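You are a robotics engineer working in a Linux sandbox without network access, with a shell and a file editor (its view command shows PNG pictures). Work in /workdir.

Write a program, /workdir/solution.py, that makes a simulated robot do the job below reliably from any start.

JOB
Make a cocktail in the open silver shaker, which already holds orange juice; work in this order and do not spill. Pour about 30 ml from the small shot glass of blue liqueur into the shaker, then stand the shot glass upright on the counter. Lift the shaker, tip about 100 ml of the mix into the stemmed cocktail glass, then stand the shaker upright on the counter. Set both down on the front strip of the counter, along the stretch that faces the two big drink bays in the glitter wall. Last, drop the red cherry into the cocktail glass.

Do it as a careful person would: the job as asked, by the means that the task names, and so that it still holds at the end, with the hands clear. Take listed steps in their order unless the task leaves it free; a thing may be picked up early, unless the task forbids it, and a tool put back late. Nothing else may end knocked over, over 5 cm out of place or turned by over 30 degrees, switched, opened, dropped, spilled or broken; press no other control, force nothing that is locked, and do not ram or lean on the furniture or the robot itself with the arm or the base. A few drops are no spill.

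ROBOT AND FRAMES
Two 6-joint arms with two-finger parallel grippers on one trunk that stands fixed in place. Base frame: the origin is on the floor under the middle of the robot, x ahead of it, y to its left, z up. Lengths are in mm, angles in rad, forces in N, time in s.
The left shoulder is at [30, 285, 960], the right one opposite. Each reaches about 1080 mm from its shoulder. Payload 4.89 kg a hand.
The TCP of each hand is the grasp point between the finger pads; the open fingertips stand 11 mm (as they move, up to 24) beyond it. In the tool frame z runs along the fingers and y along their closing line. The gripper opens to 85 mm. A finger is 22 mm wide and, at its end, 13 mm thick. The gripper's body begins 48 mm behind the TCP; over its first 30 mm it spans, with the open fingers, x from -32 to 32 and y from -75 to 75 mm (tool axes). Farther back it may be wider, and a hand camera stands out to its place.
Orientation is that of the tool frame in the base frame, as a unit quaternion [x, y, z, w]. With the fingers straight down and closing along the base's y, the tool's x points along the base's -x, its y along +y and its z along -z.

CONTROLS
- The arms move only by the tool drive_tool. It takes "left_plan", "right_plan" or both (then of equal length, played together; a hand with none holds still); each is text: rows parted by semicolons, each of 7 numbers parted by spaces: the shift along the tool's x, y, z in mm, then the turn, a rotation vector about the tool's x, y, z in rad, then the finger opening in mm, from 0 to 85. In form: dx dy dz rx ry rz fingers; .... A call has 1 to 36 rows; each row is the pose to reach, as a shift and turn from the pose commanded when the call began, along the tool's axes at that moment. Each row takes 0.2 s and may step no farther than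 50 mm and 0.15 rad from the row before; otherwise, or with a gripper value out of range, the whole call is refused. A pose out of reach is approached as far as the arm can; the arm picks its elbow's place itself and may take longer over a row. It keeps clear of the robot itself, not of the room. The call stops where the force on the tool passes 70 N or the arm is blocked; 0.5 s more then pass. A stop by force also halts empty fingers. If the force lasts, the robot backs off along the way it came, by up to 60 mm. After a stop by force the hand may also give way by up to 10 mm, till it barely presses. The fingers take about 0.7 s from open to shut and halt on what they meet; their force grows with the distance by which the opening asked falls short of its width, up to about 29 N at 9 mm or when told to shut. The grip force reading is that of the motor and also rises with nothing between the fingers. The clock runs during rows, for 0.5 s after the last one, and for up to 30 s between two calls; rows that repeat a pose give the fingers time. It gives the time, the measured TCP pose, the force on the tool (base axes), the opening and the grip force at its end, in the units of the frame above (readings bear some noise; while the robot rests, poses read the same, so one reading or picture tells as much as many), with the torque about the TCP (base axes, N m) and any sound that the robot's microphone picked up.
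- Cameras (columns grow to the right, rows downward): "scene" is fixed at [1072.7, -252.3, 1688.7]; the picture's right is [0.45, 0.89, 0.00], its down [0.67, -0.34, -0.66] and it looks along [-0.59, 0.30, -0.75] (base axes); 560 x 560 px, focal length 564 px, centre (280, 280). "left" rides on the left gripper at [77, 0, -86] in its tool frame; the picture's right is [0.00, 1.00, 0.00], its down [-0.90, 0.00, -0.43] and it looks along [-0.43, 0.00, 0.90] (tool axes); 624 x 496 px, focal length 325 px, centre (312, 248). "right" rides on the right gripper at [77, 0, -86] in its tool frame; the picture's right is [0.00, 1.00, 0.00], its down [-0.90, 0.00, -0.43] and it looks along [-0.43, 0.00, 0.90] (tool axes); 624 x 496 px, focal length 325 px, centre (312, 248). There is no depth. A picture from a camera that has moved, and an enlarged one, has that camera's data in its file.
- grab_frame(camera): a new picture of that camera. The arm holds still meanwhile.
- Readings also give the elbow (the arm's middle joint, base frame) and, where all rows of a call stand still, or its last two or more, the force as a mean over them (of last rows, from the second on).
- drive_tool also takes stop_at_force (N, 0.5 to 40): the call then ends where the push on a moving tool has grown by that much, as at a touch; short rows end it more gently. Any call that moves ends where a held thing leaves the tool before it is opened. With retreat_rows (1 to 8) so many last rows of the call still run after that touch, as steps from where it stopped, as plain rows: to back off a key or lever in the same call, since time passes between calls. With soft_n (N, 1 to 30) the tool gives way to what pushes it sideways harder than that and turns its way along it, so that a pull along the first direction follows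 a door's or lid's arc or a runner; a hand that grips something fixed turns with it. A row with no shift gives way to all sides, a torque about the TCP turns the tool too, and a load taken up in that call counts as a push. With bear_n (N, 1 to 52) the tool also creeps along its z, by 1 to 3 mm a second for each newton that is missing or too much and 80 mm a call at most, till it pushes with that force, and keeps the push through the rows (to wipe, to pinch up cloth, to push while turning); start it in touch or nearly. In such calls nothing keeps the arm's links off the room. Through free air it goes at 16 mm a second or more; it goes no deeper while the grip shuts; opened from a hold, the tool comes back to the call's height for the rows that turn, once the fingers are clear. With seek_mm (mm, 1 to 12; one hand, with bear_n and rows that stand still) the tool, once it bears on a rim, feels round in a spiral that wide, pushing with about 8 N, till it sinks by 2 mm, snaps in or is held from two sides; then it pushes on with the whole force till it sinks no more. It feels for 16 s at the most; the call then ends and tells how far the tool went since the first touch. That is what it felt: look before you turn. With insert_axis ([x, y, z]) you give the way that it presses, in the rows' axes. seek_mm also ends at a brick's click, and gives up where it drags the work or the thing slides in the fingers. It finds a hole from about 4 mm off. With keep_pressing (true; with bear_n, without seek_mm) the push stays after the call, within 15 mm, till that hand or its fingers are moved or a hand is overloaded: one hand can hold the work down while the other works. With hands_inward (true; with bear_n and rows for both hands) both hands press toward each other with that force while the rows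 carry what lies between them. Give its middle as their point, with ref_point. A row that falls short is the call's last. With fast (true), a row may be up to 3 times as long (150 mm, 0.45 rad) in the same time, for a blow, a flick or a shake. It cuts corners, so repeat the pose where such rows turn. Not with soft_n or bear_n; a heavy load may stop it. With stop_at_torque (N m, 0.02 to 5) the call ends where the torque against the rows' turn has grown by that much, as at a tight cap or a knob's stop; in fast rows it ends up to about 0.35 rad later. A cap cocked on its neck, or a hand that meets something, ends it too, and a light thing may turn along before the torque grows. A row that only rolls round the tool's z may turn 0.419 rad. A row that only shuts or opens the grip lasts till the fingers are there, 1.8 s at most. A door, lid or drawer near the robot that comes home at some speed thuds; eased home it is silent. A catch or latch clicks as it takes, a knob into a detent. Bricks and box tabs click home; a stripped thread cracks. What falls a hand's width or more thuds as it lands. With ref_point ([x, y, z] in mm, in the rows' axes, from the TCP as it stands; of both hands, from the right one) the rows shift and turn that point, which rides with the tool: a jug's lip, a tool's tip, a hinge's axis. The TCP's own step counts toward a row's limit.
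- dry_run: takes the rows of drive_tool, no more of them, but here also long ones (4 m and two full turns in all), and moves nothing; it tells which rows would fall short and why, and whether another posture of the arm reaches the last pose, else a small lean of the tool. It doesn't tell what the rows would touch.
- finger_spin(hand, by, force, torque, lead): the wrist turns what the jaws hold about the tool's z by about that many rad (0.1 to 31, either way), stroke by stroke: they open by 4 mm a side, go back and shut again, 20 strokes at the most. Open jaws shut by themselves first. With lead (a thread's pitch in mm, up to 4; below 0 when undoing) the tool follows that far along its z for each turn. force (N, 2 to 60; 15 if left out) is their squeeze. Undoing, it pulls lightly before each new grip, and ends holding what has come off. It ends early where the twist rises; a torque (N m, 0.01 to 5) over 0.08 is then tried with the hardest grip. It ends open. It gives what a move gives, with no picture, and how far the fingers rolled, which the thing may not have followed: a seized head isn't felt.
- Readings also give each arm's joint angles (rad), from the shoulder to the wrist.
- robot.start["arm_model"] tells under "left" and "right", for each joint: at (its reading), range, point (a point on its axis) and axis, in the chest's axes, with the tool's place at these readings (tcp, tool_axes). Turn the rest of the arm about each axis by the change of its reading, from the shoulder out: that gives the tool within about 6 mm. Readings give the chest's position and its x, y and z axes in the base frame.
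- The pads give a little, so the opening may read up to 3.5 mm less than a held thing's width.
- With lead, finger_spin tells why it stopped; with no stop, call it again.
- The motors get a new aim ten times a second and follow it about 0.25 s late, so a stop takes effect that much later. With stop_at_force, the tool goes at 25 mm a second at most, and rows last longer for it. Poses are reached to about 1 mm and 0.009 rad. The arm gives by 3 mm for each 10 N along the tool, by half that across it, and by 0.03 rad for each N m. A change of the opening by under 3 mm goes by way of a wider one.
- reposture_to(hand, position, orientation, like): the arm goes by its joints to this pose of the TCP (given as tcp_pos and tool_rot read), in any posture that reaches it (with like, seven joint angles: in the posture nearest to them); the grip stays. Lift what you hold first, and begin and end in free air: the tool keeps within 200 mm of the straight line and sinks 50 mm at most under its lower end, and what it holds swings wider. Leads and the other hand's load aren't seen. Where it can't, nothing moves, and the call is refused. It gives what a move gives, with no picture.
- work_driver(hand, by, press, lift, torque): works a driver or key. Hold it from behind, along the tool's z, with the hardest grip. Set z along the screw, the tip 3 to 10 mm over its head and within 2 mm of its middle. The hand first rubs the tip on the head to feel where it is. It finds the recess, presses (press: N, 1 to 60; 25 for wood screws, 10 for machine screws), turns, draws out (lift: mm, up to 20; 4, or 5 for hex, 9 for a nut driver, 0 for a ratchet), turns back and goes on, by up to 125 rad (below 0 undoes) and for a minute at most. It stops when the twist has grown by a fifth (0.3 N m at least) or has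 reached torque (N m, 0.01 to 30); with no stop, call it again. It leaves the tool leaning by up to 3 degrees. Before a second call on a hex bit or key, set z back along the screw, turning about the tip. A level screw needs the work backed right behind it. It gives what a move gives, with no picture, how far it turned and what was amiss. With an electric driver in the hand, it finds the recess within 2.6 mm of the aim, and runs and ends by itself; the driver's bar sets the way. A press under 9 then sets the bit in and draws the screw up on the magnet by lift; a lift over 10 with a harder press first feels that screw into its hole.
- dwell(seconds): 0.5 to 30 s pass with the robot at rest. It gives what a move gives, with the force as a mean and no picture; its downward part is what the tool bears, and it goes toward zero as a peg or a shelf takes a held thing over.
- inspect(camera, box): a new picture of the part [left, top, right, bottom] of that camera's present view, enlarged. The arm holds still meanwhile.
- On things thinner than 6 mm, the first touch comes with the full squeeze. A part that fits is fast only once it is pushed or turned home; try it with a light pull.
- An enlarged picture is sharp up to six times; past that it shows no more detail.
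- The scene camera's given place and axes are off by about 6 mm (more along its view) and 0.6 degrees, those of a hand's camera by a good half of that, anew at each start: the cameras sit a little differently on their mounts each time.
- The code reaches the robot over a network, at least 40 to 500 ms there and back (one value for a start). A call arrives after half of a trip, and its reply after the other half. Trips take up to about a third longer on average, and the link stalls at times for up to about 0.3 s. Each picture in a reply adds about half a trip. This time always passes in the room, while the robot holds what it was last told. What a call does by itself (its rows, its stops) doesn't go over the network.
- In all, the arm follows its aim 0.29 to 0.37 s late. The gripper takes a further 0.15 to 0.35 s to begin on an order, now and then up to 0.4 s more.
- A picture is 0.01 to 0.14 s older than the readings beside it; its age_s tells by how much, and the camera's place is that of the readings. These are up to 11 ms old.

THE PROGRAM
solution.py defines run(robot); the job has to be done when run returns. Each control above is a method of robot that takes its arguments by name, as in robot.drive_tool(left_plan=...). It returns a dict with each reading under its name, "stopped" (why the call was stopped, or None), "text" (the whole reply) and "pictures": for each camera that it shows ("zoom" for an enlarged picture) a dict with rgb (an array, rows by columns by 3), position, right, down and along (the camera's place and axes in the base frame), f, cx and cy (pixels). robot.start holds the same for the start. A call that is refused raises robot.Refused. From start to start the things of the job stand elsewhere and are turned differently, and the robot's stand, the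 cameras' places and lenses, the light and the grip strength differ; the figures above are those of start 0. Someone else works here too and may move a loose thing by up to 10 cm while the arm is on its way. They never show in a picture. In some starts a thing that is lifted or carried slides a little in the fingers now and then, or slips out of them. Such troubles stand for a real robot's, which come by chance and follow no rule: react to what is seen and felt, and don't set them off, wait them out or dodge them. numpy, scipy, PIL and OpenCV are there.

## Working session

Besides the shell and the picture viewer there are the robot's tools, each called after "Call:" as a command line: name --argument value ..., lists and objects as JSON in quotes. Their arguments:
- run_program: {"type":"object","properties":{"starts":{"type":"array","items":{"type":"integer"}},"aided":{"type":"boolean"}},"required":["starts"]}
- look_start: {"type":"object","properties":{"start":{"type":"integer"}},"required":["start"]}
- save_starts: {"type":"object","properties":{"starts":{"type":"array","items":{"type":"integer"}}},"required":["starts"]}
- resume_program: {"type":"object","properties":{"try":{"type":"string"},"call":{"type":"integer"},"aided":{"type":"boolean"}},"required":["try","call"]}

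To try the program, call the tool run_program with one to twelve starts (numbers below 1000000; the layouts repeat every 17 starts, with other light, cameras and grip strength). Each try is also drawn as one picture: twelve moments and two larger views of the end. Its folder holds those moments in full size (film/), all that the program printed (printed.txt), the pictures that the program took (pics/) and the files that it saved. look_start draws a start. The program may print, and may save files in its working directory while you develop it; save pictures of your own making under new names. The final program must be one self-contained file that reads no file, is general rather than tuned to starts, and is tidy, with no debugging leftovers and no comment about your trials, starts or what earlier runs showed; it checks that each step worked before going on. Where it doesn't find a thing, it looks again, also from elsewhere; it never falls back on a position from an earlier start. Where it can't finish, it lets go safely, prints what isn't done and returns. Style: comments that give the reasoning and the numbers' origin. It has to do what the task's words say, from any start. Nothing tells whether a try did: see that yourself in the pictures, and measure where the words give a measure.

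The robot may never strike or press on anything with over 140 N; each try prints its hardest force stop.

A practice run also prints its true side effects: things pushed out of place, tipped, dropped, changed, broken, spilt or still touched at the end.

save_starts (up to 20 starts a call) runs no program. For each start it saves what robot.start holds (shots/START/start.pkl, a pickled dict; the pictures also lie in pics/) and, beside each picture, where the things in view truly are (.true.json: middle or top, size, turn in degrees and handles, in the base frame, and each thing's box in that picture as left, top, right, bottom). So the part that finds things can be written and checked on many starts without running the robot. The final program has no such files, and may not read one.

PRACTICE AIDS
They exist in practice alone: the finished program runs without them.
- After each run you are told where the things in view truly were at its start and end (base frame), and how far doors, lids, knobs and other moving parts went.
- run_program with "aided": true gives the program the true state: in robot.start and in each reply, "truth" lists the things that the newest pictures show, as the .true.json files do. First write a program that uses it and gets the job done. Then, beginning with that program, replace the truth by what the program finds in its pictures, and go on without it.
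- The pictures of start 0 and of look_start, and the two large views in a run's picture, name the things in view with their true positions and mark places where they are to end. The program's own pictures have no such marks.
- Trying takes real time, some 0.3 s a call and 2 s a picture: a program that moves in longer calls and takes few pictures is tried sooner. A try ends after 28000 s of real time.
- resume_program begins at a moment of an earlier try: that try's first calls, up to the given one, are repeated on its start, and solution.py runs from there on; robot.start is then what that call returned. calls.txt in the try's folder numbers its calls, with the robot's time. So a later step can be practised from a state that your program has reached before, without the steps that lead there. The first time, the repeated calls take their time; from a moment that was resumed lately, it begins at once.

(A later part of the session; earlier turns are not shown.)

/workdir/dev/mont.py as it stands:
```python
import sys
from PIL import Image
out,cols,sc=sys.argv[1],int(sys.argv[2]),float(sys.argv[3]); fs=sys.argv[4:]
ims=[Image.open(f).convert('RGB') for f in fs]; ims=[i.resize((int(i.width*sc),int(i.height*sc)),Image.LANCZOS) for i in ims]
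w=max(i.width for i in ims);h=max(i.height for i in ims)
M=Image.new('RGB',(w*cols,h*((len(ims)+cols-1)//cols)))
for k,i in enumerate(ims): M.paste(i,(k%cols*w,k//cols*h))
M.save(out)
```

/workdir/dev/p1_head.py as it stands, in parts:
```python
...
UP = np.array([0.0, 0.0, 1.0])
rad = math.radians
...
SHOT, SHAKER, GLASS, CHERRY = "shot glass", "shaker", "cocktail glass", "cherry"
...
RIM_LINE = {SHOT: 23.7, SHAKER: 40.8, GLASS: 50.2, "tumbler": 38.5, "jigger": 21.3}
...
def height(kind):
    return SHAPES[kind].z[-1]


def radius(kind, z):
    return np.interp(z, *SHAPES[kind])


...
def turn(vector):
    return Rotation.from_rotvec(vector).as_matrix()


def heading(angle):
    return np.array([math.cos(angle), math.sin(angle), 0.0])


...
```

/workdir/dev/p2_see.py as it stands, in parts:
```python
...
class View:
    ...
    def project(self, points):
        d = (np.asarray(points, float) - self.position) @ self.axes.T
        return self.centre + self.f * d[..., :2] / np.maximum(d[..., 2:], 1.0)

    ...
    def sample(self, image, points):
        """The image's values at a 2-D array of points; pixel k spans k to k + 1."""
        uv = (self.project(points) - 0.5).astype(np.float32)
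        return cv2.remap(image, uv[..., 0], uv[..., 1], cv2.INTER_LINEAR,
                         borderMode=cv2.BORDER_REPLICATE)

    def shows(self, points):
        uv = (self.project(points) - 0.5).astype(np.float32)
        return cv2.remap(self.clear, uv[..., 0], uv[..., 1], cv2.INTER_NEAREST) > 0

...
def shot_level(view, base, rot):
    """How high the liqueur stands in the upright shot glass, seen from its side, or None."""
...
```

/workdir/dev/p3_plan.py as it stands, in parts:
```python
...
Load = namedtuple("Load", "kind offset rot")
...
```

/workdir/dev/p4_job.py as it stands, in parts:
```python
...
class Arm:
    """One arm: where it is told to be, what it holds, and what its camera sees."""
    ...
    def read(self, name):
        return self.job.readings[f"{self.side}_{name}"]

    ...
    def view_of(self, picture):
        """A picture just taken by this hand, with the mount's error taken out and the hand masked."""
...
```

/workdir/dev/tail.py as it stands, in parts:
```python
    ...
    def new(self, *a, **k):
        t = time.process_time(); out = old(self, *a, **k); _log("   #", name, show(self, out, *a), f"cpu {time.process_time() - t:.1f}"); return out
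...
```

View /workdir/pics/m.png

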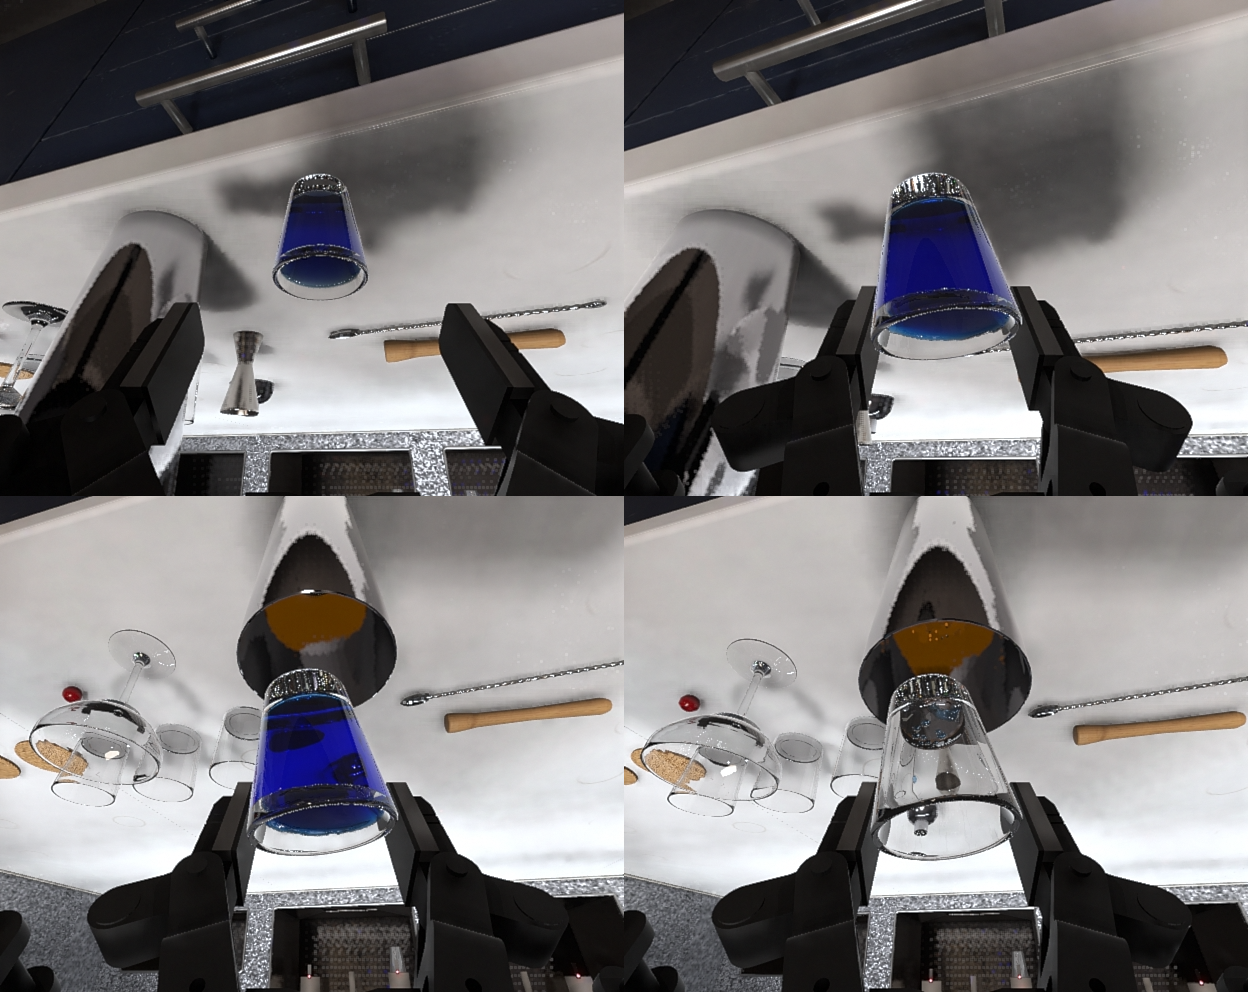

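```bash
cd /workdir && cat dev/base.py | head -92; grep -n "" runs/004_start0/solution.py | tail -50; cat runs/004_start0/printed.txt | head -30
```

```text
import math, pickle
import numpy as np, cv2
from scipy.spatial.transform import Rotation as Rot
UP=np.array([0,0,1.])
def rotv(v): return Rot.from_rotvec(v).as_matrix()
def tool_rot(az,pitch,roll=0.):
    """tool z at azimuth az, pitched down by pitch; camera on top at roll 0"""
    z=np.array([math.cos(az)*math.cos(pitch),math.sin(az)*math.cos(pitch),-math.sin(pitch)])
    x=np.array([math.cos(az)*math.sin(pitch),math.sin(az)*math.sin(pitch),math.cos(pitch)])
    return np.column_stack([x,np.cross(z,x),z])@rotv([0,0,roll])
MIR=np.diag([1.,-1,1])
def fk(hand,q):
    q1,q2,_,q4,q5,q6,q7=q
    R=rotv([0,0,-q1]); r,n=R[:,0],R[:,1]
    b=np.array([60,420,960.])
    e=b+425*(math.sin(q2)*r+math.cos(q2)*UP)
    w1=e+392*(math.sin(q2+q4)*r+math.cos(q2+q4)*UP)
    R=R@rotv([0,q2+q4-q5,0])
    w2=w1-134*n+100*R[:,0]
    R=R@rotv([q6-math.pi/2,0,0])@rotv([0,0,q7])@np.diag([-1.,1,-1])
    p=w2+242*R[:,2]
    return (p,R) if hand=='left' else (MIR@p,MIR@R@MIR)
def ik(hand,p,R,flip):
    if hand=='right': p,R=MIR@p,MIR@R@MIR
    w=p-242*R[:,2]-np.array([60,420,960.])
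    a=math.atan2(w[1],w[0])+math.asin(134/math.hypot(w[0],w[1]))
    R1=rotv([0,0,a]); w=R1.T@w; Q=R1.T@R@np.diag([-1.,1,-1])
    # Q=Ry(th)Rx(b)Rz(c)
    b=math.asin(-Q[1,2]); th=math.atan2(Q[0,2],Q[2,2]); c=math.atan2(Q[1,0],Q[1,1])
    if flip: b=-math.pi-b; th+=math.pi; c+=math.pi
    wr=lambda x,m=0:(x-m+math.pi)%(2*math.pi)-math.pi+m
    u,v=w[0]-100*math.cos(th),w[2]+100*math.sin(th)
    ce=(u*u+v*v-425**2-392**2)/(2*425*392)
    if abs(ce)>1: return None
    q4=math.acos(ce); q2=math.atan2(u,v)-math.atan2(392*math.sin(q4),425+392*math.cos(q4))
    return np.array([-a,q2,0,q4,wr(q2+q4-th,1.8),wr(b+math.pi/2),wr(c)])
class Arm:
    def __init__(s,rig,name): s.rig,s.name,s.open=rig,name,85.
    def get(s,k): return s.rig.last[f'{s.name}_{k}']
    @property
    def p(s): return np.array(s.get('tcp_pos'))
    @property
    def R(s): return Rot.from_quat(s.get('tool_rot')).as_matrix()
    def follow(s,poses,**kw):
        for i in range(0,len(poses),36):
            p0,R0=s.p,s.R
            rows=['%.2f %.2f %.2f %.4f %.4f %.4f %.1f'%(*(R0.T@(p-p0)),*Rot.from_matrix(R0.T@R).as_rotvec(),s.open) for p,R in poses[i:i+36]]
            r=s.rig.call('drive_tool',**{s.name+'_plan':';'.join(rows)},**kw)
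            if r['stopped']: print('STOP',r['stopped']); return r
        return r
    def go(s,p,R=None,step=30,turn=.1,**kw):
        p=np.array(p,float); p0,R0=s.p,s.R
        if R is None: R=R0
        v=Rot.from_matrix(R0.T@R).as_rotvec()
        n=max(2,int(1.5*max(np.linalg.norm(p-p0)/step,np.linalg.norm(v)/turn))+1)
        ts=[t*t*(3-2*t) for t in np.arange(1,n+1)/n]
        return s.follow([(p0+t*(p-p0),R0@rotv(t*v)) for t in ts],**kw)
    def grip(s,w,n=5):
        s.open=w
        return s.rig.call('drive_tool',**{s.name+'_plan':';'.join(['0 0 0 0 0 0 %.1f'%w]*n)})
    def repost(s,p,R,flip):
        q=ik(s.name,np.array(p,float),R,flip)
        return s.rig.call('reposture_to',hand=s.name,position=list(map(float,p)),orientation=Rot.from_matrix(R).as_quat().tolist(),like=q.tolist())
class Rig:
    def __init__(s,robot):
        s.robot=robot; s.last=dict(robot.start); s.left=Arm(s,'left'); s.right=Arm(s,'right'); s.truth={}
        s.note(robot.start)
    def note(s,r):
        for t in r.get('truth') or []:
            if isinstance(t,dict): s.truth.setdefault(t['name'],{}).update(t)
    def call(s,n,**kw):
        r=getattr(s.robot,n)(**kw); s.last.update(r); s.reply=r; s.note(r); return r
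    def pic(s,cam,box=None,name=None):
        r=s.call('grab_frame',camera=cam) if box is None else s.call('inspect',camera=cam,box=[int(b) for b in box])
        p=r['pictures']['zoom' if box is not None else cam]
        if name: pickle.dump(dict(p,truth=r.get('truth'),read={k:v for k,v in s.last.items() if k not in('pictures','arm_model')}),open(name+'.pkl','wb')); cv2.imwrite(name+'.png',p['rgb'][...,::-1])
        return p
def proj(c,P):
    d=np.asarray(P,float)-c['position']; z=d@c['along']
    return np.stack([c['cx']+c['f']*(d@c['right'])/z,c['cy']+c['f']*(d@c['down'])/z],-1)
def weigh(g,a,t):
    r=g.call('dwell',seconds=t); return np.array(r[a.name+'_mean force'])
def pour_pose(lip,d,t,az,pitch,h,H,r):
    Ro=rotv(np.cross(UP,d)*t)
    return np.array(lip)+Ro@((h-H)*UP-r*np.array(d)),Ro@tool_rot(az,pitch)
def zoom(g,cam,P,half,name=None):
    c=g.pic(cam); u=proj(c,P); k=half*c['f']/((np.array(P)-c['position'])@c['along']); h,w=c['rgb'].shape[:2]
    return g.pic(cam,[max(0,u[0]-k*w/h),max(0,u[1]-k),min(w,u[0]+k*w/h),min(h,u[1]+k)],name=name)
def retained(r0,r1,z0,H,t):
    z=np.linspace(z0,H,400); r=r0+(r1-r0)*(z-z0)/(H-z0)
    x=np.clip((r1-(H-z)/math.tan(t))/r,-1,1)
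    return float(np.trapezoid(r*r*(np.arccos(x)-x*np.sqrt(1-x*x)),z))/1000
67:        s.note(robot.start)
68:    def note(s,r):
69:        for t in r.get('truth') or []:
70:            if isinstance(t,dict): s.truth.setdefault(t['name'],{}).update(t)
71:    def call(s,n,**kw):
72:        r=getattr(s.robot,n)(**kw); s.last.update(r); s.reply=r; s.note(r); return r
73:    def pic(s,cam,box=None,name=None):
74:        r=s.call('grab_frame',camera=cam) if box is None else s.call('inspect',camera=cam,box=[int(b) for b in box])
75:        p=r['pictures']['zoom' if box is not None else cam]
76:        if name: pickle.dump(dict(p,truth=r.get('truth'),read={k:v for k,v in s.last.items() if k not in('pictures','arm_model')}),open(name+'.pkl','wb')); cv2.imwrite(name+'.png',p['rgb'][...,::-1])
77:        return p
78:def proj(c,P):
79:    d=np.asarray(P,float)-c['position']; z=d@c['along']
80:    return np.stack([c['cx']+c['f']*(d@c['right'])/z,c['cy']+c['f']*(d@c['down'])/z],-1)
81:def weigh(g,a,t):
82:    r=g.call('dwell',seconds=t); return np.array(r[a.name+'_mean force'])
83:def pour_pose(lip,d,t,az,pitch,h,H,r):
84:    Ro=rotv(np.cross(UP,d)*t)
85:    return np.array(lip)+Ro@((h-H)*UP-r*np.array(d)),Ro@tool_rot(az,pitch)
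86:def zoom(g,cam,P,half,name=None):
87:    c=g.pic(cam); u=proj(c,P); k=half*c['f']/((np.array(P)-c['position'])@c['along']); h,w=c['rgb'].shape[:2]
88:    return g.pic(cam,[max(0,u[0]-k*w/h),max(0,u[1]-k),min(w,u[0]+k*w/h),min(h,u[1]+k)],name=name)
89:def retained(r0,r1,z0,H,t):
90:    z=np.linspace(z0,H,400); r=r0+(r1-r0)*(z-z0)/(H-z0)
91:    x=np.clip((r1-(H-z)/math.tan(t))/r,-1,1)
92:    return float(np.trapezoid(r*r*(np.arccos(x)-x*np.sqrt(1-x*x)),z))/1000
93:def run(robot):
94:    g=Rig(robot); L,Rr=g.left,g.right
95:    for t in [1,1,1,1,3,3,3,3,10,10,10,10]: print(t,weigh(g,L,t),g.reply['right_mean force'])
96:    Rr.repost([480,-210,1150],tool_rot(0,.6),1)
97:    Rr.go([560,-90,1080],tool_rot(1.0,-0.1))
98:    L.repost([480,270,1150],tool_rot(0,.6),1)
99:    pit=.35; R=tool_rot(0,pit); P=np.array([620,270,850.])
100:    L.go(P-120*R[:,2],R); g.pic('left',name='a0')
101:    L.go(P,step=15); print('tare',weigh(g,L,10)); g.pic('left',name='a1')
102:    r=L.grip(0); print(r['left_gripper_width'],r['left_gripper_force'],weigh(g,L,3))
103:    L.go(P+[0,0,40],step=10); print('w',weigh(g,L,10),weigh(g,L,10),L.get('gripper_width')); g.pic('left',name='a2')
104:    L.go(P+[0,0,170],step=20)
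105:    d=np.array([0,-1,0.]); lip=[625,165,1035]
106:    for t in [0,15,25,40,50,60,65]:
107:        p,Rt=pour_pose(lip,d,math.radians(t),0,pit,30,60,24)
108:        L.go(p,Rt,step=15,turn=.04)
109:        zoom(g,'right',lip,90,'b%d'%t)
110:        print(t,g.last['clock'],weigh(g,L,2),weigh(g,L,4),weigh(g,L,10),weigh(g,L,10),L.get('gripper_width'),L.p-p,g.reply.get('sound'))
111:    g.pic('left',name='a3'); zoom(g,'scene',lip,130,'s1')
112:    print(g.truth)
113:    p,Rt=pour_pose(lip,d,0,0,pit,30,60,24); L.go(p,Rt,turn=.06)
114:    print('w',weigh(g,L,10),weigh(g,L,10)); g.pic('left',name='a4')
115:    L.go(P+[0,0,170]); L.go(P+[0,0,10]); r=L.go(P-[0,0,5],stop_at_force=3); print(r['text'])
116:    L.grip(85); L.go(P-120*R[:,2]); zoom(g,'left',P,45,'a5')
1 [-0.13 -0.01 -0.26] [0.33, 0.06, -0.18]
1 [0.04 0.05 0.08] [0.04, -0.11, 0.15]
1 [-0.06  0.13  0.07] [0.22, -0.17, -0.01]
1 [-0.1   0.11 -0.03] [-0.15, -0.25, 0.02]
3 [-0.11  0.18 -0.03] [0.0, 0.03, 0.08]
3 [-0.06 -0.16 -0.06] [-0.03, 0.02, 0.18]
3 [-0.02  0.02  0.09] [0.01, 0.02, 0.09]
3 [ 0.07 -0.04  0.16] [0.04, -0.09, -0.12]
10 [-0.02 -0.02 -0.1 ] [-0.05, 0.01, -0.09]
10 [ 0.04  0.04 -0.09] [0.06, 0.03, -0.11]
10 [-0.04 -0.04  0.02] [-0.05, 0.01, 0.0]
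10 [ 0.    0.08 -0.01] [0.09, -0.01, 0.05]
tare [-0.06  0.07  0.04]
44.5 28.8 [ 0.04 -0.13  0.22]
w [-0.02 -0.03 -1.12] [ 0.04 -0.06 -1.15] 44.5
0 132.6 [-0.24  0.53 -0.68] [-0.11  0.42 -1.01] [-0.09  0.43 -1.06] [-0.12  0.46 -1.19] 44.1 [ 0.3  0.4 -0.4] None
15 164.9 [-0.14  0.7  -0.9 ] [-0.15  0.56 -0.94] [-0.01  0.67 -1.02] [-0.12  0.51 -0.99] 44.1 [ 0.1        -0.74679118  1.26611771] None
25 196.6 [ 0.1  -0.14 -0.99] [-0.06 -0.08 -1.1 ] [-0.01  0.03 -1.13] [-0.06 -0.01 -1.07] 44.1 [-0.1        -0.22993474  0.14639533] None
40 229.0 [ 0.02 -0.15 -0.99] [ 0.07  0.05 -0.93] [ 0.03 -0.02 -1.09] [ 0.06 -0.02 -1.03] 44.1 [ 0.4         0.43130507 -0.94556934] None
50 260.7 [-0.09 -0.07 -1.02] [ 0.06 -0.01 -0.91] [-0.08  0.03 -0.94] [ 0.03  0.11 -0.94] 44.1 [-0.1         0.09176407  0.49856166] None
60 292.4 [-0.05 -0.13 -0.85] [ 0.01  0.06 -0.88] [ 0.    0.05 -0.89] [-0.02  0.05 -0.85] 44.0 [0.3        0.41923789 0.41539031] None
65 323.3 [ 0.24  0.05 -0.66] [-0.13 -0.08 -0.78] [ 0.02 -0.01 -0.82] [-0.02  0.03 -0.85] 44.0 [-0.1        -0.03207189 -0.27283904] None
{'shot glass': {'name': 'shot glass', 'centre': [626.0, 201.0, 1045.0], 'size': [50.0, 49.0, 60.0], 'yaw': -111.0, 'tilt': 64, 'foot_top_z': [1006.0, 1084.0]}, 'cocktail shaker': {'name': 'cocktail shaker', 'centre': [628.0, 147.0, 903.0], 'size': [83.0, 81.0, 165.0], 'yaw': 109.0, 'tilt': 0, 'foot_top_z': [820.0, 985.0]}, 'bar counter front': {'name': 'bar counter front', 'top': [780.0, 300.0, 820.0], 'size': [1440.0, 360.0], 'yaw': -90.0}, 'cocktail glass': {'name': 'cocktail glass', 'centre': [717.0, -71.0, 890.0], 'size': [103.0, 100.0, 140.0], 'yaw': 85.0, 'tilt': 0, 'foot_top_z': [820.0, 960.0], 'handles': [[717.0, -71.0, 872.0]]}, 'cocktail cherry': {'name': 'cocktail cherry', 'centre': [745.0, -190.0, 829.0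], 'size': [21.0, 20.0, 19.0], 'yaw': 44.0, 'tilt': 0, 'foot_top_z': [820.0, 839.0]}, 'tumbler': {'name': 'tumbler', 'centre': [858.0, -240.0, 866.0], 'size': [80.0, 78.0, 92.0], 'yaw': -90.0, 'tilt': 0, 'foot_top_z': [820.0, 912.0]}, 'jigger': {'name': 'jigger', 'centre': [843.0, 115.0, 864.0], 'size': [44.0, 42.0, 88.0], 'yaw': -90.0, 'tilt': 0, 'foot_top_z': [820.0, 908.0]}, 'bar spoon': {'name': 'bar spoon', 'centre': [855.0, 360.0, 824.0], 'size': [290.0, 24.0, 7.0], 'yaw': -88.0, 'tilt': 0, 'foot_top_z': [820.0, 827.0], 'handles': [[853.0, 403.0, 823.0]]}, 'top tool unit drawer': {'name': 'top tool unit drawer', 'centre': [830.0, 228.0, 692.0], 'handles': [[584.0, 228.0, 709.0]], 'moves': 'slides', 'axis': [-1.0, 0.0, 0.0], 'now': 0.0, 'shut_open': [0.0, 475.0]}, 'muddler': {'name': 'muddler', 'centre': [915.0, 380.0, 834.0], 'size': [205.0, 28.0, 28.0], 'yaw': -93.0, 'tilt': 0, 'foot_top_z': [820.0, 848.0], 'handles': [[917.0, 421.0, 832.0]]}, 'second tool unit drawer': {'name': 'second tool unit drawer', 'centre': [830.0, 228.0, 557.0], 'handles': [[584.0, 228.0, 574.0]], 'moves': 'slides', 'axis': [-1.0, 0.0, 0.0], 'now': 0.0, 'shut_open': [0.0, 475.0]}}
w [-0.21  0.97 10.46] [-0.17  0.62  9.98]
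clock: 388.0
left_tcp_pos: [620.0, 269.6, 845.0]
left_tool_rot: [0.819, -0.002, 0.573, 0.0]
left_ft_force: [0.2, 0.9, 0.0]
left_moment: [0.01, 0.02, 0.01]
left_gripper_width: 42.2
```

```bash
cd /workdir && ls runs/005_start0/*.pkl runs/006_start0/*.pkl | tr '\n' ' '; tail -32 runs/006_start0/solution.py; tail -22 runs/005_start0/solution.py
```

```text
runs/005_start0/a0.pkl runs/005_start0/a1.pkl runs/005_start0/a2.pkl runs/005_start0/a3.pkl runs/005_start0/a4.pkl runs/005_start0/b0.pkl runs/005_start0/b15.pkl runs/005_start0/b25.pkl runs/005_start0/b40.pkl runs/005_start0/b50.pkl runs/005_start0/b54.pkl runs/005_start0/b55.pkl runs/006_start0/a5.pkl runs/006_start0/c0.pkl runs/006_start0/c1.pkl runs/006_start0/c2.pkl runs/006_start0/c3.pkl runs/006_start0/c4.pkl runs/006_start0/d0.pkl runs/006_start0/d50.pkl runs/006_start0/d60.pkl runs/006_start0/d66.pkl runs/006_start0/d70.pkl runs/006_start0/d72.pkl runs/006_start0/d74.pkl runs/006_start0/d76.pkl runs/006_start0/d78.pkl runs/006_start0/d80.pkl runs/006_start0/d90.pkl runs/006_start0/s2.pkl     return float(np.trapezoid(r*r*(np.arccos(x)-x*np.sqrt(1-x*x)),z))/1000
def hold_pose(lip,d,t,Rg,h,H,r):
    Ro=rotv(np.cross(UP,d)*t)
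    return np.array(lip)+Ro@((h-H)*UP-r*np.array(d)),Ro@Rg
def run(robot):
    g=Rig(robot); L,Rr=g.left,g.right
    L.open=0; R=tool_rot(-math.pi/2,math.radians(60),math.pi); P=np.array([620,270,852.]); d=np.array([0,-1,0.]); lip=[631,152,1052]
    g.call('dwell',seconds=.5)
    L.go(*hold_pose(lip,d,0,R,32,60,24),turn=.06)
    L.go(P+[0,80,200]); L.go(P+[0,80,10]); r=L.go(P+[0,80,-5],stop_at_force=3); print(r['text'][:300])
    L.grip(85); L.go(L.p-90*R[:,2]); L.go(L.p+[0,0,200]); L.go([480,260,1200],tool_rot(math.pi,math.pi/2))
    Rr.go([450,-210,1000],tool_rot(0.3,-.1))
    L.repost([480,260,1150],tool_rot(0,.5),1)
    L.go([480,350,880],tool_rot(0,0)); zoom(g,'left',[620,350,850],45,'a5')
    R=tool_rot(0,0.); P=np.array([631,150,820+75.])
    L.go(P-130*R[:,2],R); g.pic('left',name='c0'); L.go(P,step=15); g.pic('left',name='c1'); print('tare',weigh(g,L,30))
    r=L.grip(0); print(r['left_gripper_width'],r['left_gripper_force'])
    L.go(P+[0,0,60],step=10); print('w',weigh(g,L,30),L.get('gripper_width')); g.pic('left',name='c2'); zoom(g,'right',L.p,150,'c3')
    Rr.go([560,-130,900],tool_rot(.35,-0.35))
    c=g.pic('right'); u=proj(c,[717,-65,950]); box=[u[0]-120,u[1]-96,u[0]+120,u[1]+96]
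    g.pic('right',box,'d0')
    L.go(*hold_pose([717,20,1060],d,math.radians(10),R,75,165,41))
    for t in [50,60,66,70,72,74,76,78,80]:
        p,Rt=hold_pose([717,-55,995 if t<60 else 985],d,math.radians(t),R,75,165,41)
        L.go(p,Rt,step=15,turn=.04)
        g.pic('right',box,'d%d'%t)
        print(t,g.last['clock'],weigh(g,L,8),L.get('gripper_width'),L.p-p,g.truth.get('cocktail shaker',{}).get('tilt'))
        if t==76: g.pic('left',name='c4')
    L.go(*hold_pose([717,-55,995],d,math.radians(55),R,75,165,41),turn=.06); L.go(*hold_pose([717,20,1060],d,0,R,75,165,41))
    g.pic('right',box,'d90'); print('w',weigh(g,L,30))
    L.go(P+[30,0,60]); L.go(P+[30,0,8]); r=L.go(P+[30,0,-5],stop_at_force=3); print(r['text'][:300])
    L.grip(85); L.go(P-130*R[:,2],R); zoom(g,'scene',[690,0,880],170,'s2')
    L.grip(85); L.go(L.p-90*R[:,2]); L.go(L.p+[0,0,200]); L.go([480,260,1200],tool_rot(math.pi,math.pi/2))
    Rr.go([450,-210,1000],tool_rot(0.3,-.1))
    L.repost([480,260,1150],tool_rot(0,.5),1)
    L.go([480,350,880],tool_rot(0,0)); zoom(g,'left',[620,350,850],45,'a5')
    R=tool_rot(0,0.); P=np.array([631,150,820+75.])
    L.go(P-130*R[:,2],R); g.pic('left',name='c0'); L.go(P,step=15); g.pic('left',name='c1'); print('tare',weigh(g,L,30))
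    r=L.grip(0); print(r['left_gripper_width'],r['left_gripper_force'])
    L.go(P+[0,0,60],step=10); print('w',weigh(g,L,30),L.get('gripper_width')); g.pic('left',name='c2'); zoom(g,'right',L.p,150,'c3')
    Rr.go([560,-130,900],tool_rot(.35,-0.35))
    c=g.pic('right'); u=proj(c,[717,-65,950]); box=[u[0]-120,u[1]-96,u[0]+120,u[1]+96]
    g.pic('right',box,'d0')
    L.go(*hold_pose([717,20,1060],d,math.radians(10),R,75,165,41))
    for t in [50,60,66,70,72,74,76,78,80]:
        p,Rt=hold_pose([717,-55,995 if t<60 else 985],d,math.radians(t),R,75,165,41)
        L.go(p,Rt,step=15,turn=.04)
        g.pic('right',box,'d%d'%t)
        print(t,g.last['clock'],weigh(g,L,8),L.get('gripper_width'),L.p-p,g.truth['cocktail shaker'].get('tilt'))
        if t==76: g.pic('left',name='c4')
    L.go(*hold_pose([717,-55,995],d,math.radians(55),R,75,165,41),turn=.06); L.go(*hold_pose([717,20,1060],d,0,R,75,165,41))
    g.pic('right',box,'d90'); print('w',weigh(g,L,30))
    L.go(P+[30,0,60]); L.go(P+[30,0,8]); r=L.go(P+[30,0,-5],stop_at_force=3); print(r['text'][:300])
    L.grip(85); L.go(P-130*R[:,2],R); zoom(g,'scene',[690,0,880],170,'s2')
```

```bash
cd /workdir && python dev/mont.py pics/m.png 3 0.7 runs/006_start0/c{1,2,4}.png runs/005_start0/a{1,2,4}.png
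```

```text
(no output)
```

View /workdir/pics/m.png

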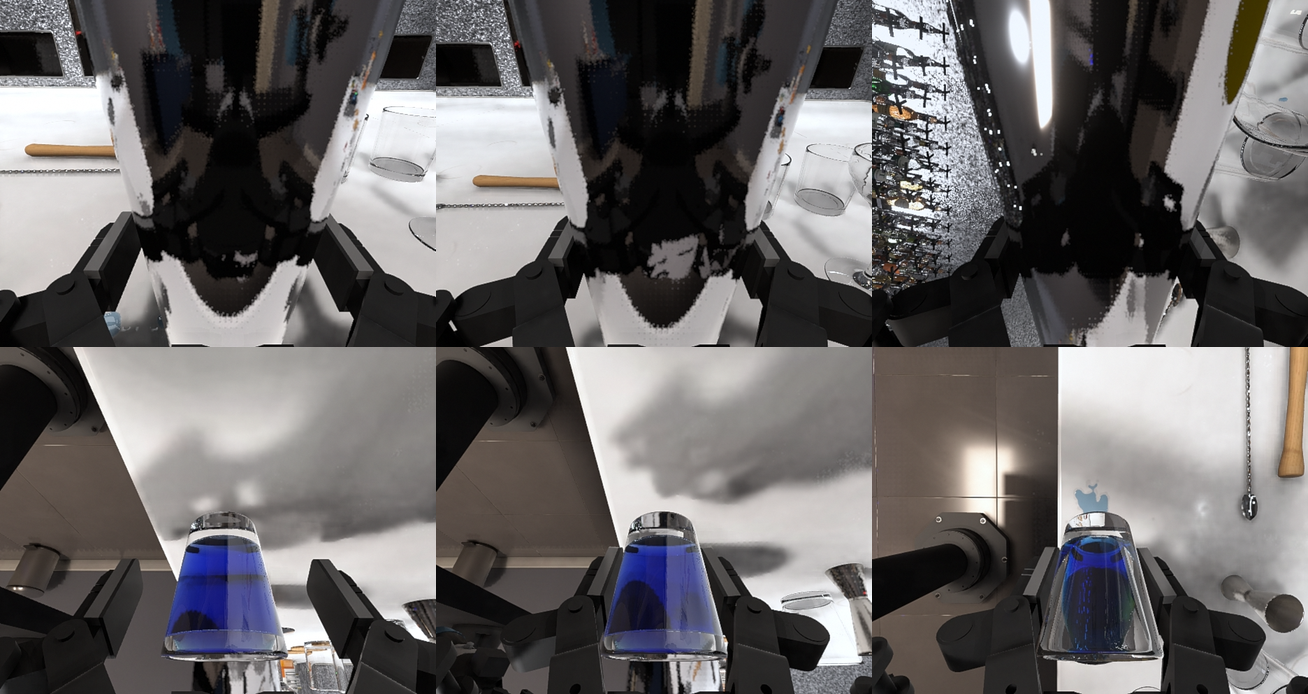

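```bash
cd /workdir && python - <<'E'
from PIL import Image
ims=[Image.open(f).crop((210,220,430,470)).resize((550,625),Image.LANCZOS) for f in ['runs/005_start0/a2.png','runs/005_start0/a4.png']]
ims.append(Image.open('runs/006_start0/a5.png').resize((624,496)))
M=Image.new('RGB',(1724,625))
for k,i in enumerate(ims): M.paste(i,(550*k,0))
M.resize((1380,500)).save('pics/m.png')
E
```

```text
(no output)
```

View /workdir/pics/m.png

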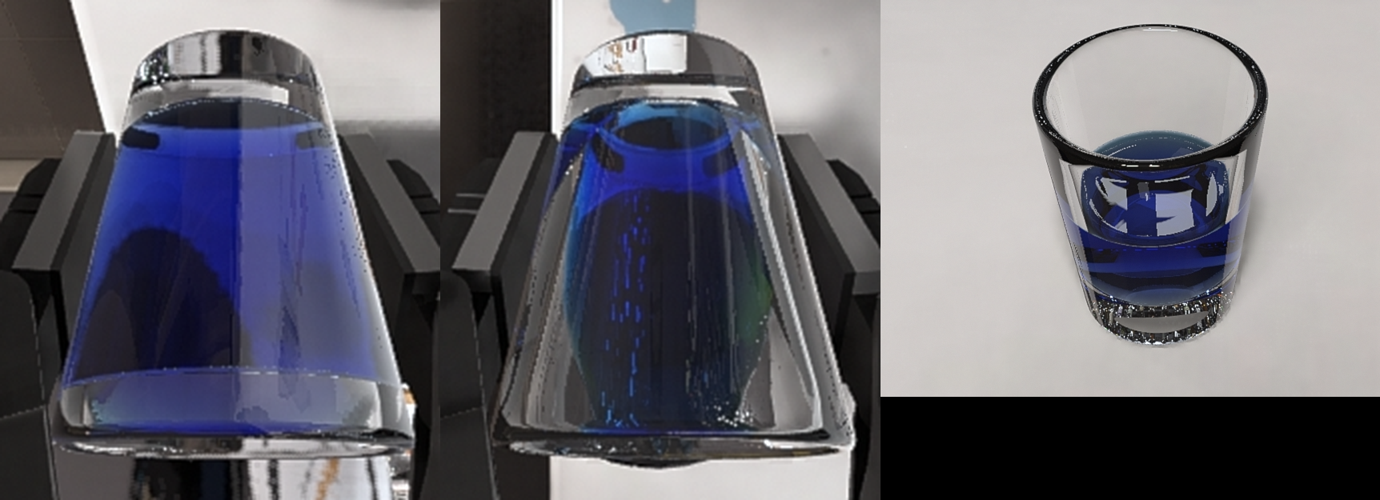

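```bash
cd /workdir && cat >> dev/p2_see.py <<'E'

def outline(kind, eye):
    """Points on the lines that a vessel draws for an eye in its own frame, and their directions:
    its two sides, its rim and, of the shot glass, the near half of its foot."""
    toward, top = math.atan2(eye[1], eye[0]), height(kind)
    wall = np.array([radius(kind, top) - radius(kind, 0), top])
    aside = math.acos(min(radius(kind, 0) + wall[0] * eye[2] / top, 0.9 * math.hypot(*eye[:2])) / math.hypot(*eye[:2]))
    lines = [(z * UP + radius(kind, z) * heading(a), wall[0] * heading(a) + wall[1] * UP)
             for a in (toward - aside, toward + aside) for z in np.linspace(0.05, 0.95, 24) * top]
    rings = [(top, 1.0), (0, 0.9)] if kind == SHOT else [(top, 0.9)]
    lines += [(z * UP + radius(kind, z) * heading(a), heading(a + math.pi / 2))
              for z, share in rings for a in toward + share * aside * np.linspace(-1, 1, 24)]
    if kind == SHOT:
        lines += [(top * UP + RIM_LINE[kind] * heading(a), heading(a + math.pi / 2))
                  for a in toward + math.pi + np.linspace(-1.2, 1.2, 12)]
    points, ways = np.array(lines).transpose(1, 0, 2)
    return points, ways / np.linalg.norm(ways, axis=1, keepdims=True)


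def fit_held(view, kind, foot, rot, pivot):
    """Where a held vessel is, as (foot, axes), given where it was; None if its outline is not seen.

    Between the pads it can slide and swing about the pivot, but not move along their
    closing line, its own y. Such poses are scored by the share of the outline on an edge.
    """
    points, ways = outline(kind, rot.T @ (view.position - foot))
    points += rot.T @ (foot - pivot)
    log = cv2.GaussianBlur(np.log(view.rgb + 25), (0, 0), 0.9)
    gu, gv = (cv2.Sobel(log, cv2.CV_32F, *k, scale=0.125) for k in ((1, 0), (0, 1)))
    tensor = np.dstack([m.mean(axis=2) for m in (gu * gu - gv * gv, 2 * gu * gv, gu * gu + gv * gv)])
    tensor = cv2.GaussianBlur(tensor, (0, 0), 1.0)
    sharp = tensor[..., :2] / (tensor[..., 2:] + 0.025 ** 2) * view.clear[..., None]

    def score(moves, blur):
        axes = rot @ Rotation.from_rotvec(np.column_stack([moves[:, 3:], 0 * moves[:, 0]])).as_matrix()
        p, q = (pivot + (moves[:, None, :3] @ rot.T) + a @ axes.transpose(0, 2, 1) for a in (points, points + ways))
        du, dv = np.moveaxis(view.project(q) - view.project(p), -1, 0)
        a, b = np.moveaxis(view.sample(cv2.GaussianBlur(sharp, (0, 0), blur), p), -1, 0)
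        shown = view.shows(p)
        fit = shown * (a * (dv * dv - du * du) - 2 * b * du * dv) / (du * du + dv * dv + 1e-6)
        # Of two poses that fit alike, the one nearer the old is the likelier.
        return fit.sum(axis=1) / np.maximum(shown.sum(axis=1), 0.6 * len(points)) - np.abs(moves) @ cost

    def lattice(*lines):
        return np.stack(np.meshgrid(*lines), axis=-1).reshape(-1, len(lines))

    cost = np.array([0.002, 0.01, 0.001, 0.2, 0.15])
    steps = np.array([3.0, 1.0, 2.0, rad(3.5), rad(4)])
    moves = steps * lattice(range(-3, 4), [0], range(-18, 6), range(-2, 3), range(-6, 7))
    starts = [np.zeros(5), *moves[np.argsort(score(moves, 3.0))[-8:]]]
    near, found = steps * lattice(*[(-1, 0, 1)] * 5), []
    for move in starts:
        for size, blur in ((0.7, 2.5), (0.5, 1.5), (0.5, 1.0), (0.25, 0.7), (0.25, 0.7)):
            scores = score(move + size * near, blur)
            move = move + size * near[scores.argmax()]
        found.append((scores.max(), move))
    best, move = max(found, key=lambda f: f[0])
    fit_held.last = best, move
    if best < 0.3:
        return None
    axes = rot @ turn(np.append(move[3:], 0))
    return pivot + rot @ move[:3] + axes @ rot.T @ (foot - pivot), axes

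E
cat > dev/lib.py <<'E'
import sys,glob,pickle,time,json,os
exec(open('/workdir/dev/p1_head.py').read()+open('/workdir/dev/p2_see.py').read()+open('/workdir/dev/p3_plan.py').read()+open('/workdir/dev/p4_job.py').read())
np.set_printoptions(precision=1,suppress=True,linewidth=170)
L=lambda f:pickle.load(open(f,'rb'))
NAMES = {SHOT: "shot glass", SHAKER: "cocktail shaker", GLASS: "cocktail glass", CHERRY: "cocktail cherry"}
def armof(d,side=None):
    side=side or d['side']
    j=type('J',(),{})(); j.readings=d['read']; a=Arm(j,side); a.mount=d['mounts'][side]; a.load=d['loads'][side] and Load(*d['loads'][side]); return a
def tru(d,k): return next((t for t in d['truth'] or [] if t['name']==NAMES[k]),None)
def draw(view,pts,col=(0,255,0),img=None):
    img=view.rgb.astype(np.uint8).copy() if img is None else img
    for u in view.project(pts): cv2.circle(img,(int(u[0]),int(u[1])),1,col,-1)
    return img
def sheet(imgs,cols,sc=1,out='/workdir/pics/m.png'):
    imgs=[cv2.resize(i,None,fx=sc,fy=sc,interpolation=cv2.INTER_AREA if sc<1 else cv2.INTER_CUBIC) for i in imgs]
    h=max(i.shape[0] for i in imgs); w=max(i.shape[1] for i in imgs); M=np.zeros((h*((len(imgs)+cols-1)//cols),w*cols,3),np.uint8)
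    for k,i in enumerate(imgs): M[k//cols*h:k//cols*h+i.shape[0],k%cols*w:k%cols*w+i.shape[1]]=i
    cv2.imwrite(out,M[...,::-1])
E
cat > dev/t_held.py <<'E'
exec(open('/workdir/dev/lib.py').read())
out=[]
for f in sys.argv[1:]:
    d=L(f); a=armof(d)
    if not a.load or a.load.kind==CHERRY: continue
    v=a.view_of(d['pic']); p,R=a.measured; k=a.load.kind; t=time.time()
    r=fit_held(v,k,p+R@a.load.offset,R@a.load.rot,p); T=tru(d,k); b,m=fit_held.last
    s=f'{f[5:]} {k} {b:.2f} {m[:3]} {np.degrees(m[3:])} {time.time()-t:.1f}s'
    if r:
        foot,ax=r
        if T: s+=f" err {ax.T@(T['centre']-(foot+ax[:,2]*height(k)/2))} tilt {T['tilt']} vs {math.degrees(math.acos(ax[2,2])):.1f}"
        out.append(draw(v,foot+outline(k,ax.T@(v.position-foot))[0]@ax.T))
        if k==SHOT: s+=f' level {shot_level(v,foot,ax)}'
    else: out.append(v.rgb.astype(np.uint8))
    print(s)
sheet(out[:12],3,.7)
E
python dev/t_held.py runs/009_start0/v0{16,18,24}.pkl
```

```text
009_start0/v016.pkl shot glass 0.63 [  2.1  -0.5 -17.4] [-5.3 -0.2] 0.8s err [ -2.3  -1.  -12.5] tilt 7 vs 5.4 level 38.75
009_start0/v018.pkl shot glass 0.68 [  1.5   0.3 -17.4] [-7. -2.] 0.6s err [ -2.2  -1.2 -12.1] tilt 6 vs 7.1 level 39.25
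009_start0/v024.pkl shot glass 0.58 [  0.2  -0.9 -19.6] [ -0.9 -17. ] 0.7s err [-2.6 -2.  -8.7] tilt 7 vs 16.9 level None
```

View /workdir/pics/m.png

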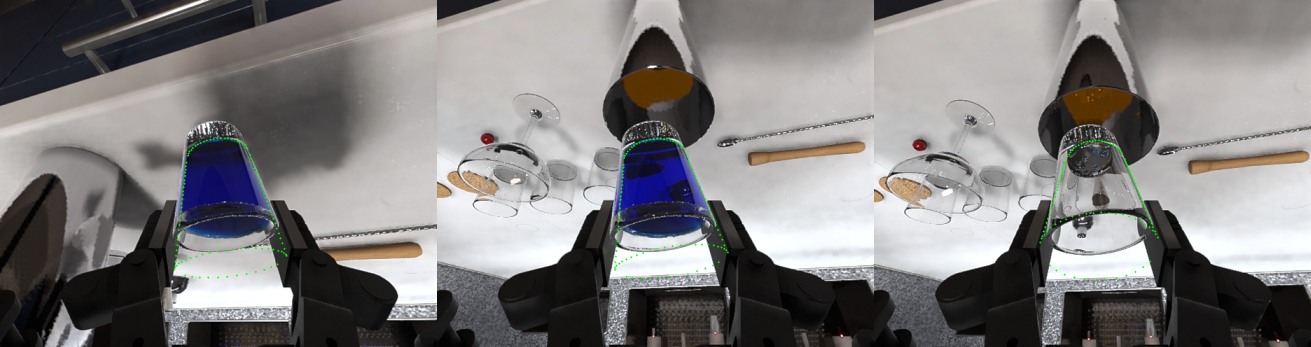

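```bash
cd /workdir && cat > /tmp/t.py <<'E'
exec(open('/workdir/dev/lib.py').read())
out=[]
for f,dz,rx in [('runs/009_start0/v016.pkl',0,0),('runs/009_start0/v024.pkl',0,0)]:
    d=L(f); a=armof(d); v=a.view_of(d['pic']); p,R=a.measured; T=tru(d,SHOT)
    ax=R@a.load.rot@turn([rad(-6.5),0,0]); foot=T['centre']-30*ax[:,2]
    P=foot+outline(SHOT,ax.T@(v.position-foot))[0]@ax.T
    img=cv2.resize(v.rgb.astype(np.uint8)[150:400,210:430],None,fx=3,fy=3,interpolation=cv2.INTER_CUBIC)
    for u in v.project(P): cv2.circle(img,(int((u[0]-210)*3),int((u[1]-150)*3)),2,(0,255,0),-1)
    out.append(img)
sheet(out,2,.8)
E
python /tmp/t.py
```

```text
(no output)
```

View /workdir/pics/m.png

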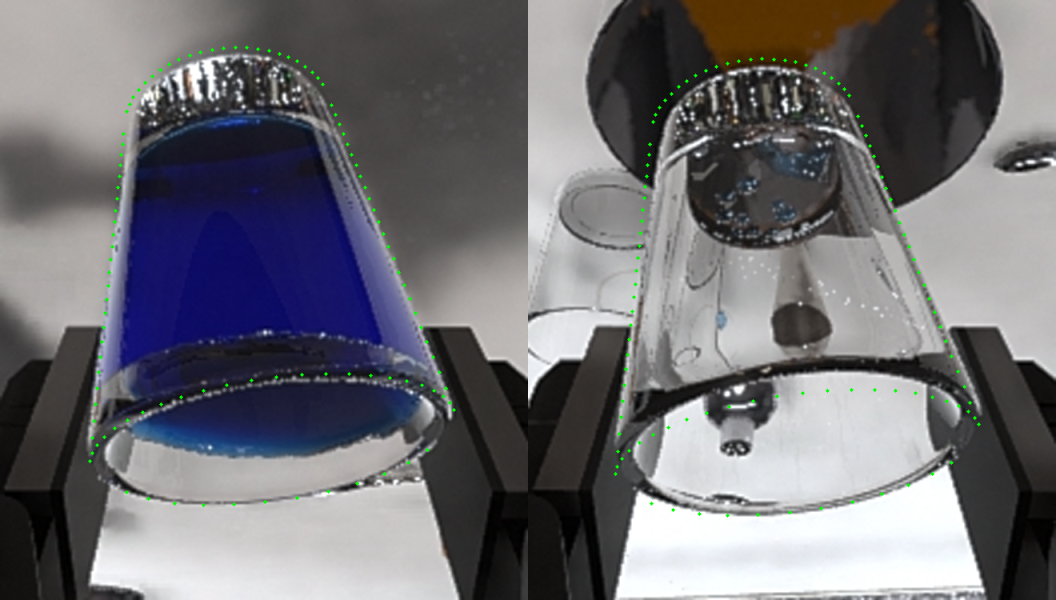

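```bash
cd /workdir && python - <<'E'
s=open('dev/p2_see.py').read()
a=s.index('def outline(kind, eye)'); b=s.index('def fit_held')
s=s[:a]+'''def outline(kind, eye):
    """The lines that a vessel draws for an eye in its own frame, as points and directions,
    20 to a line: its two sides and the near rim, and of the shot glass also the far
    rim, the foot and the top of the thick base."""
    toward, far, top = math.atan2(eye[1], eye[0]), math.hypot(eye[0], eye[1]), height(kind)
    flare, t = (radius(kind, top) - radius(kind, 0)) / top, np.linspace(-1, 1, 20)
    aside = math.acos(min((radius(kind, 0) + flare * eye[2]) / far, 0.9))
    lines = [[(z * UP + radius(kind, z) * heading(a), flare * heading(a) + UP) for z in top * (0.5 + 0.45 * t)]
             for a in (toward - aside, toward + aside)]
    arcs = [(top, radius(kind, top) - 0.4, toward + 0.9 * aside * t)]
    if kind == SHOT:
        arcs += [(top, RIM_LINE[kind], toward + math.pi + 1.2 * t)]
        arcs += [(z, radius(kind, z) - 0.4, toward + 0.8 * aside * t) for z in (0.3, 11.0)]
    lines += [[(z * UP + r * heading(a), heading(a + math.pi / 2)) for a in angles] for z, r, angles in arcs]
    return np.array(lines).reshape(-1, 2, 3).transpose(1, 0, 2)


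'''+s[b:]
s=s.replace('''        # Of two poses that fit alike, the one nearer the old is the likelier.
        return fit.sum(axis=1) / np.maximum(shown.sum(axis=1), 0.6 * len(points)) - np.abs(moves) @ cost
''','''        fit, shown = (m.reshape(len(moves), -1, 20).sum(axis=2) for m in (fit, shown))
        # Every line has to fit; of two poses that fit alike, the one nearer the old is the likelier.
        each = np.maximum((fit + 0.2) / (shown + 1), 0) + 0.1
        return np.exp(np.log(each).mean(axis=1)) - 0.1 - np.abs(moves) @ cost
''')
s=s.replace("    points += rot.T @ (foot - pivot)\n","    points = points + rot.T @ (foot - pivot)\n")
open('dev/p2_see.py','w').write(s)
E
python dev/t_held.py runs/009_start0/v0{16,18,24}.pkl
```

```text
009_start0/v016.pkl shot glass 0.44 [ -4.7  -0.7 -13.6] [-4.5 -4.2] 0.9s err [  3.1  -0.7 -16.5] tilt 7 vs 6.4 level 40.25
009_start0/v018.pkl shot glass 0.57 [ -1.3  -0.4 -15.6] [-5.1 -2.8] 0.7s err [  0.3  -0.8 -13.9] tilt 6 vs 5.6 level 39.25
009_start0/v024.pkl shot glass 0.53 [  3.9  -2.2 -30. ] [-6.  -3.2] 0.7s err [-2.9 -0.8  1.6] tilt 7 vs 6.9 level None
```

```bash
cd /workdir && cat > /tmp/t.py <<'E'
exec(open('/workdir/dev/lib.py').read())
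src=open('dev/p2_see.py').read(); src=src[src.index('def fit_held'):].replace("        return np.exp(","        fit_held.each=each; return np.exp(").replace("        found.append((scores.max(), move))","        found.append((scores.max(), move)); print(round(scores.max(),2),move[:3],np.degrees(move[3:]),(fit_held.each[scores.argmax()]*100).round())").replace("[np.zeros(5),","[np.array([0,-1.5,-29.5,-.11,0]),")
exec(src)
for f in ['runs/009_start0/v016.pkl','runs/009_start0/v018.pkl']:
    d=L(f); a=armof(d); v=a.view_of(d['pic']); p,R=a.measured
    fit_held(v,SHOT,p+R@a.load.offset,R@a.load.rot,p)
E
python /tmp/t.py
```

```text
0.54 [  2.8  -1.8 -31.4] [-7.2  1. ] [87. 94. 88. 80. 51. 47.]
0.44 [ -4.7  -0.7 -13.6] [-4.5 -4.2] [90. 98. 61. 30. 70. 41.]
0.42 [ -6.6  -0.4 -13. ] [ -6.3 -11.2] [87. 97. 60. 30. 76. 42.]
0.41 [ -8.1  -0.7 -12.1] [ -4.5 -12. ] [88. 95. 58. 30. 71. 43.]
0.41 [ -8.8  -0.7 -11.5] [ -4.5 -13. ] [86. 94. 63. 30. 71. 43.]
0.43 [ -7.5  -0.7 -11. ] [-4.5 -7. ] [90. 94. 59. 30. 75. 39.]
0.44 [ -4.5  -0.7 -13.5] [-4.5 -4. ] [90. 98. 62. 30. 71. 39.]
0.44 [ -4.7  -0.7 -13.4] [-4.5 -4.2] [90. 98. 62. 30. 71. 39.]
0.44 [ -4.5  -0.7 -13.5] [-4.4 -4. ] [89. 98. 62. 30. 71. 40.]
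0.59 [  2.8  -2.7 -30.4] [-4.6  0. ] [83. 76. 92. 99. 60. 62.]
0.57 [ -1.3  -0.4 -15.6] [-5.1 -2.8] [90. 95. 57. 67. 81. 52.]
0.57 [ -2.1  -0.4 -15.4] [-5.2 -3.2] [88. 95. 58. 66. 79. 54.]
0.56 [ -1.5  -1.4 -15.6] [-2.8 -2.8] [87. 92. 58. 67. 79. 54.]
0.53 [ -2.8  -0.9 -15.6] [-4.5 -8. ] [94. 92. 53. 60. 78. 56.]
0.53 [ -3.2  -1.2 -16.4] [-2.8 -9. ] [91. 90. 65. 55. 73. 56.]
0.57 [ -1.5  -0.4 -15.5] [-5.1 -3. ] [90. 95. 57. 67. 81. 52.]
0.57 [ -1.3  -0.4 -15.6] [-5.4 -2.8] [92. 95. 57. 65. 81. 52.]
0.56 [  0.   -1.2 -16. ] [-2.8 -3. ] [87. 91. 58. 66. 78. 52.]
```

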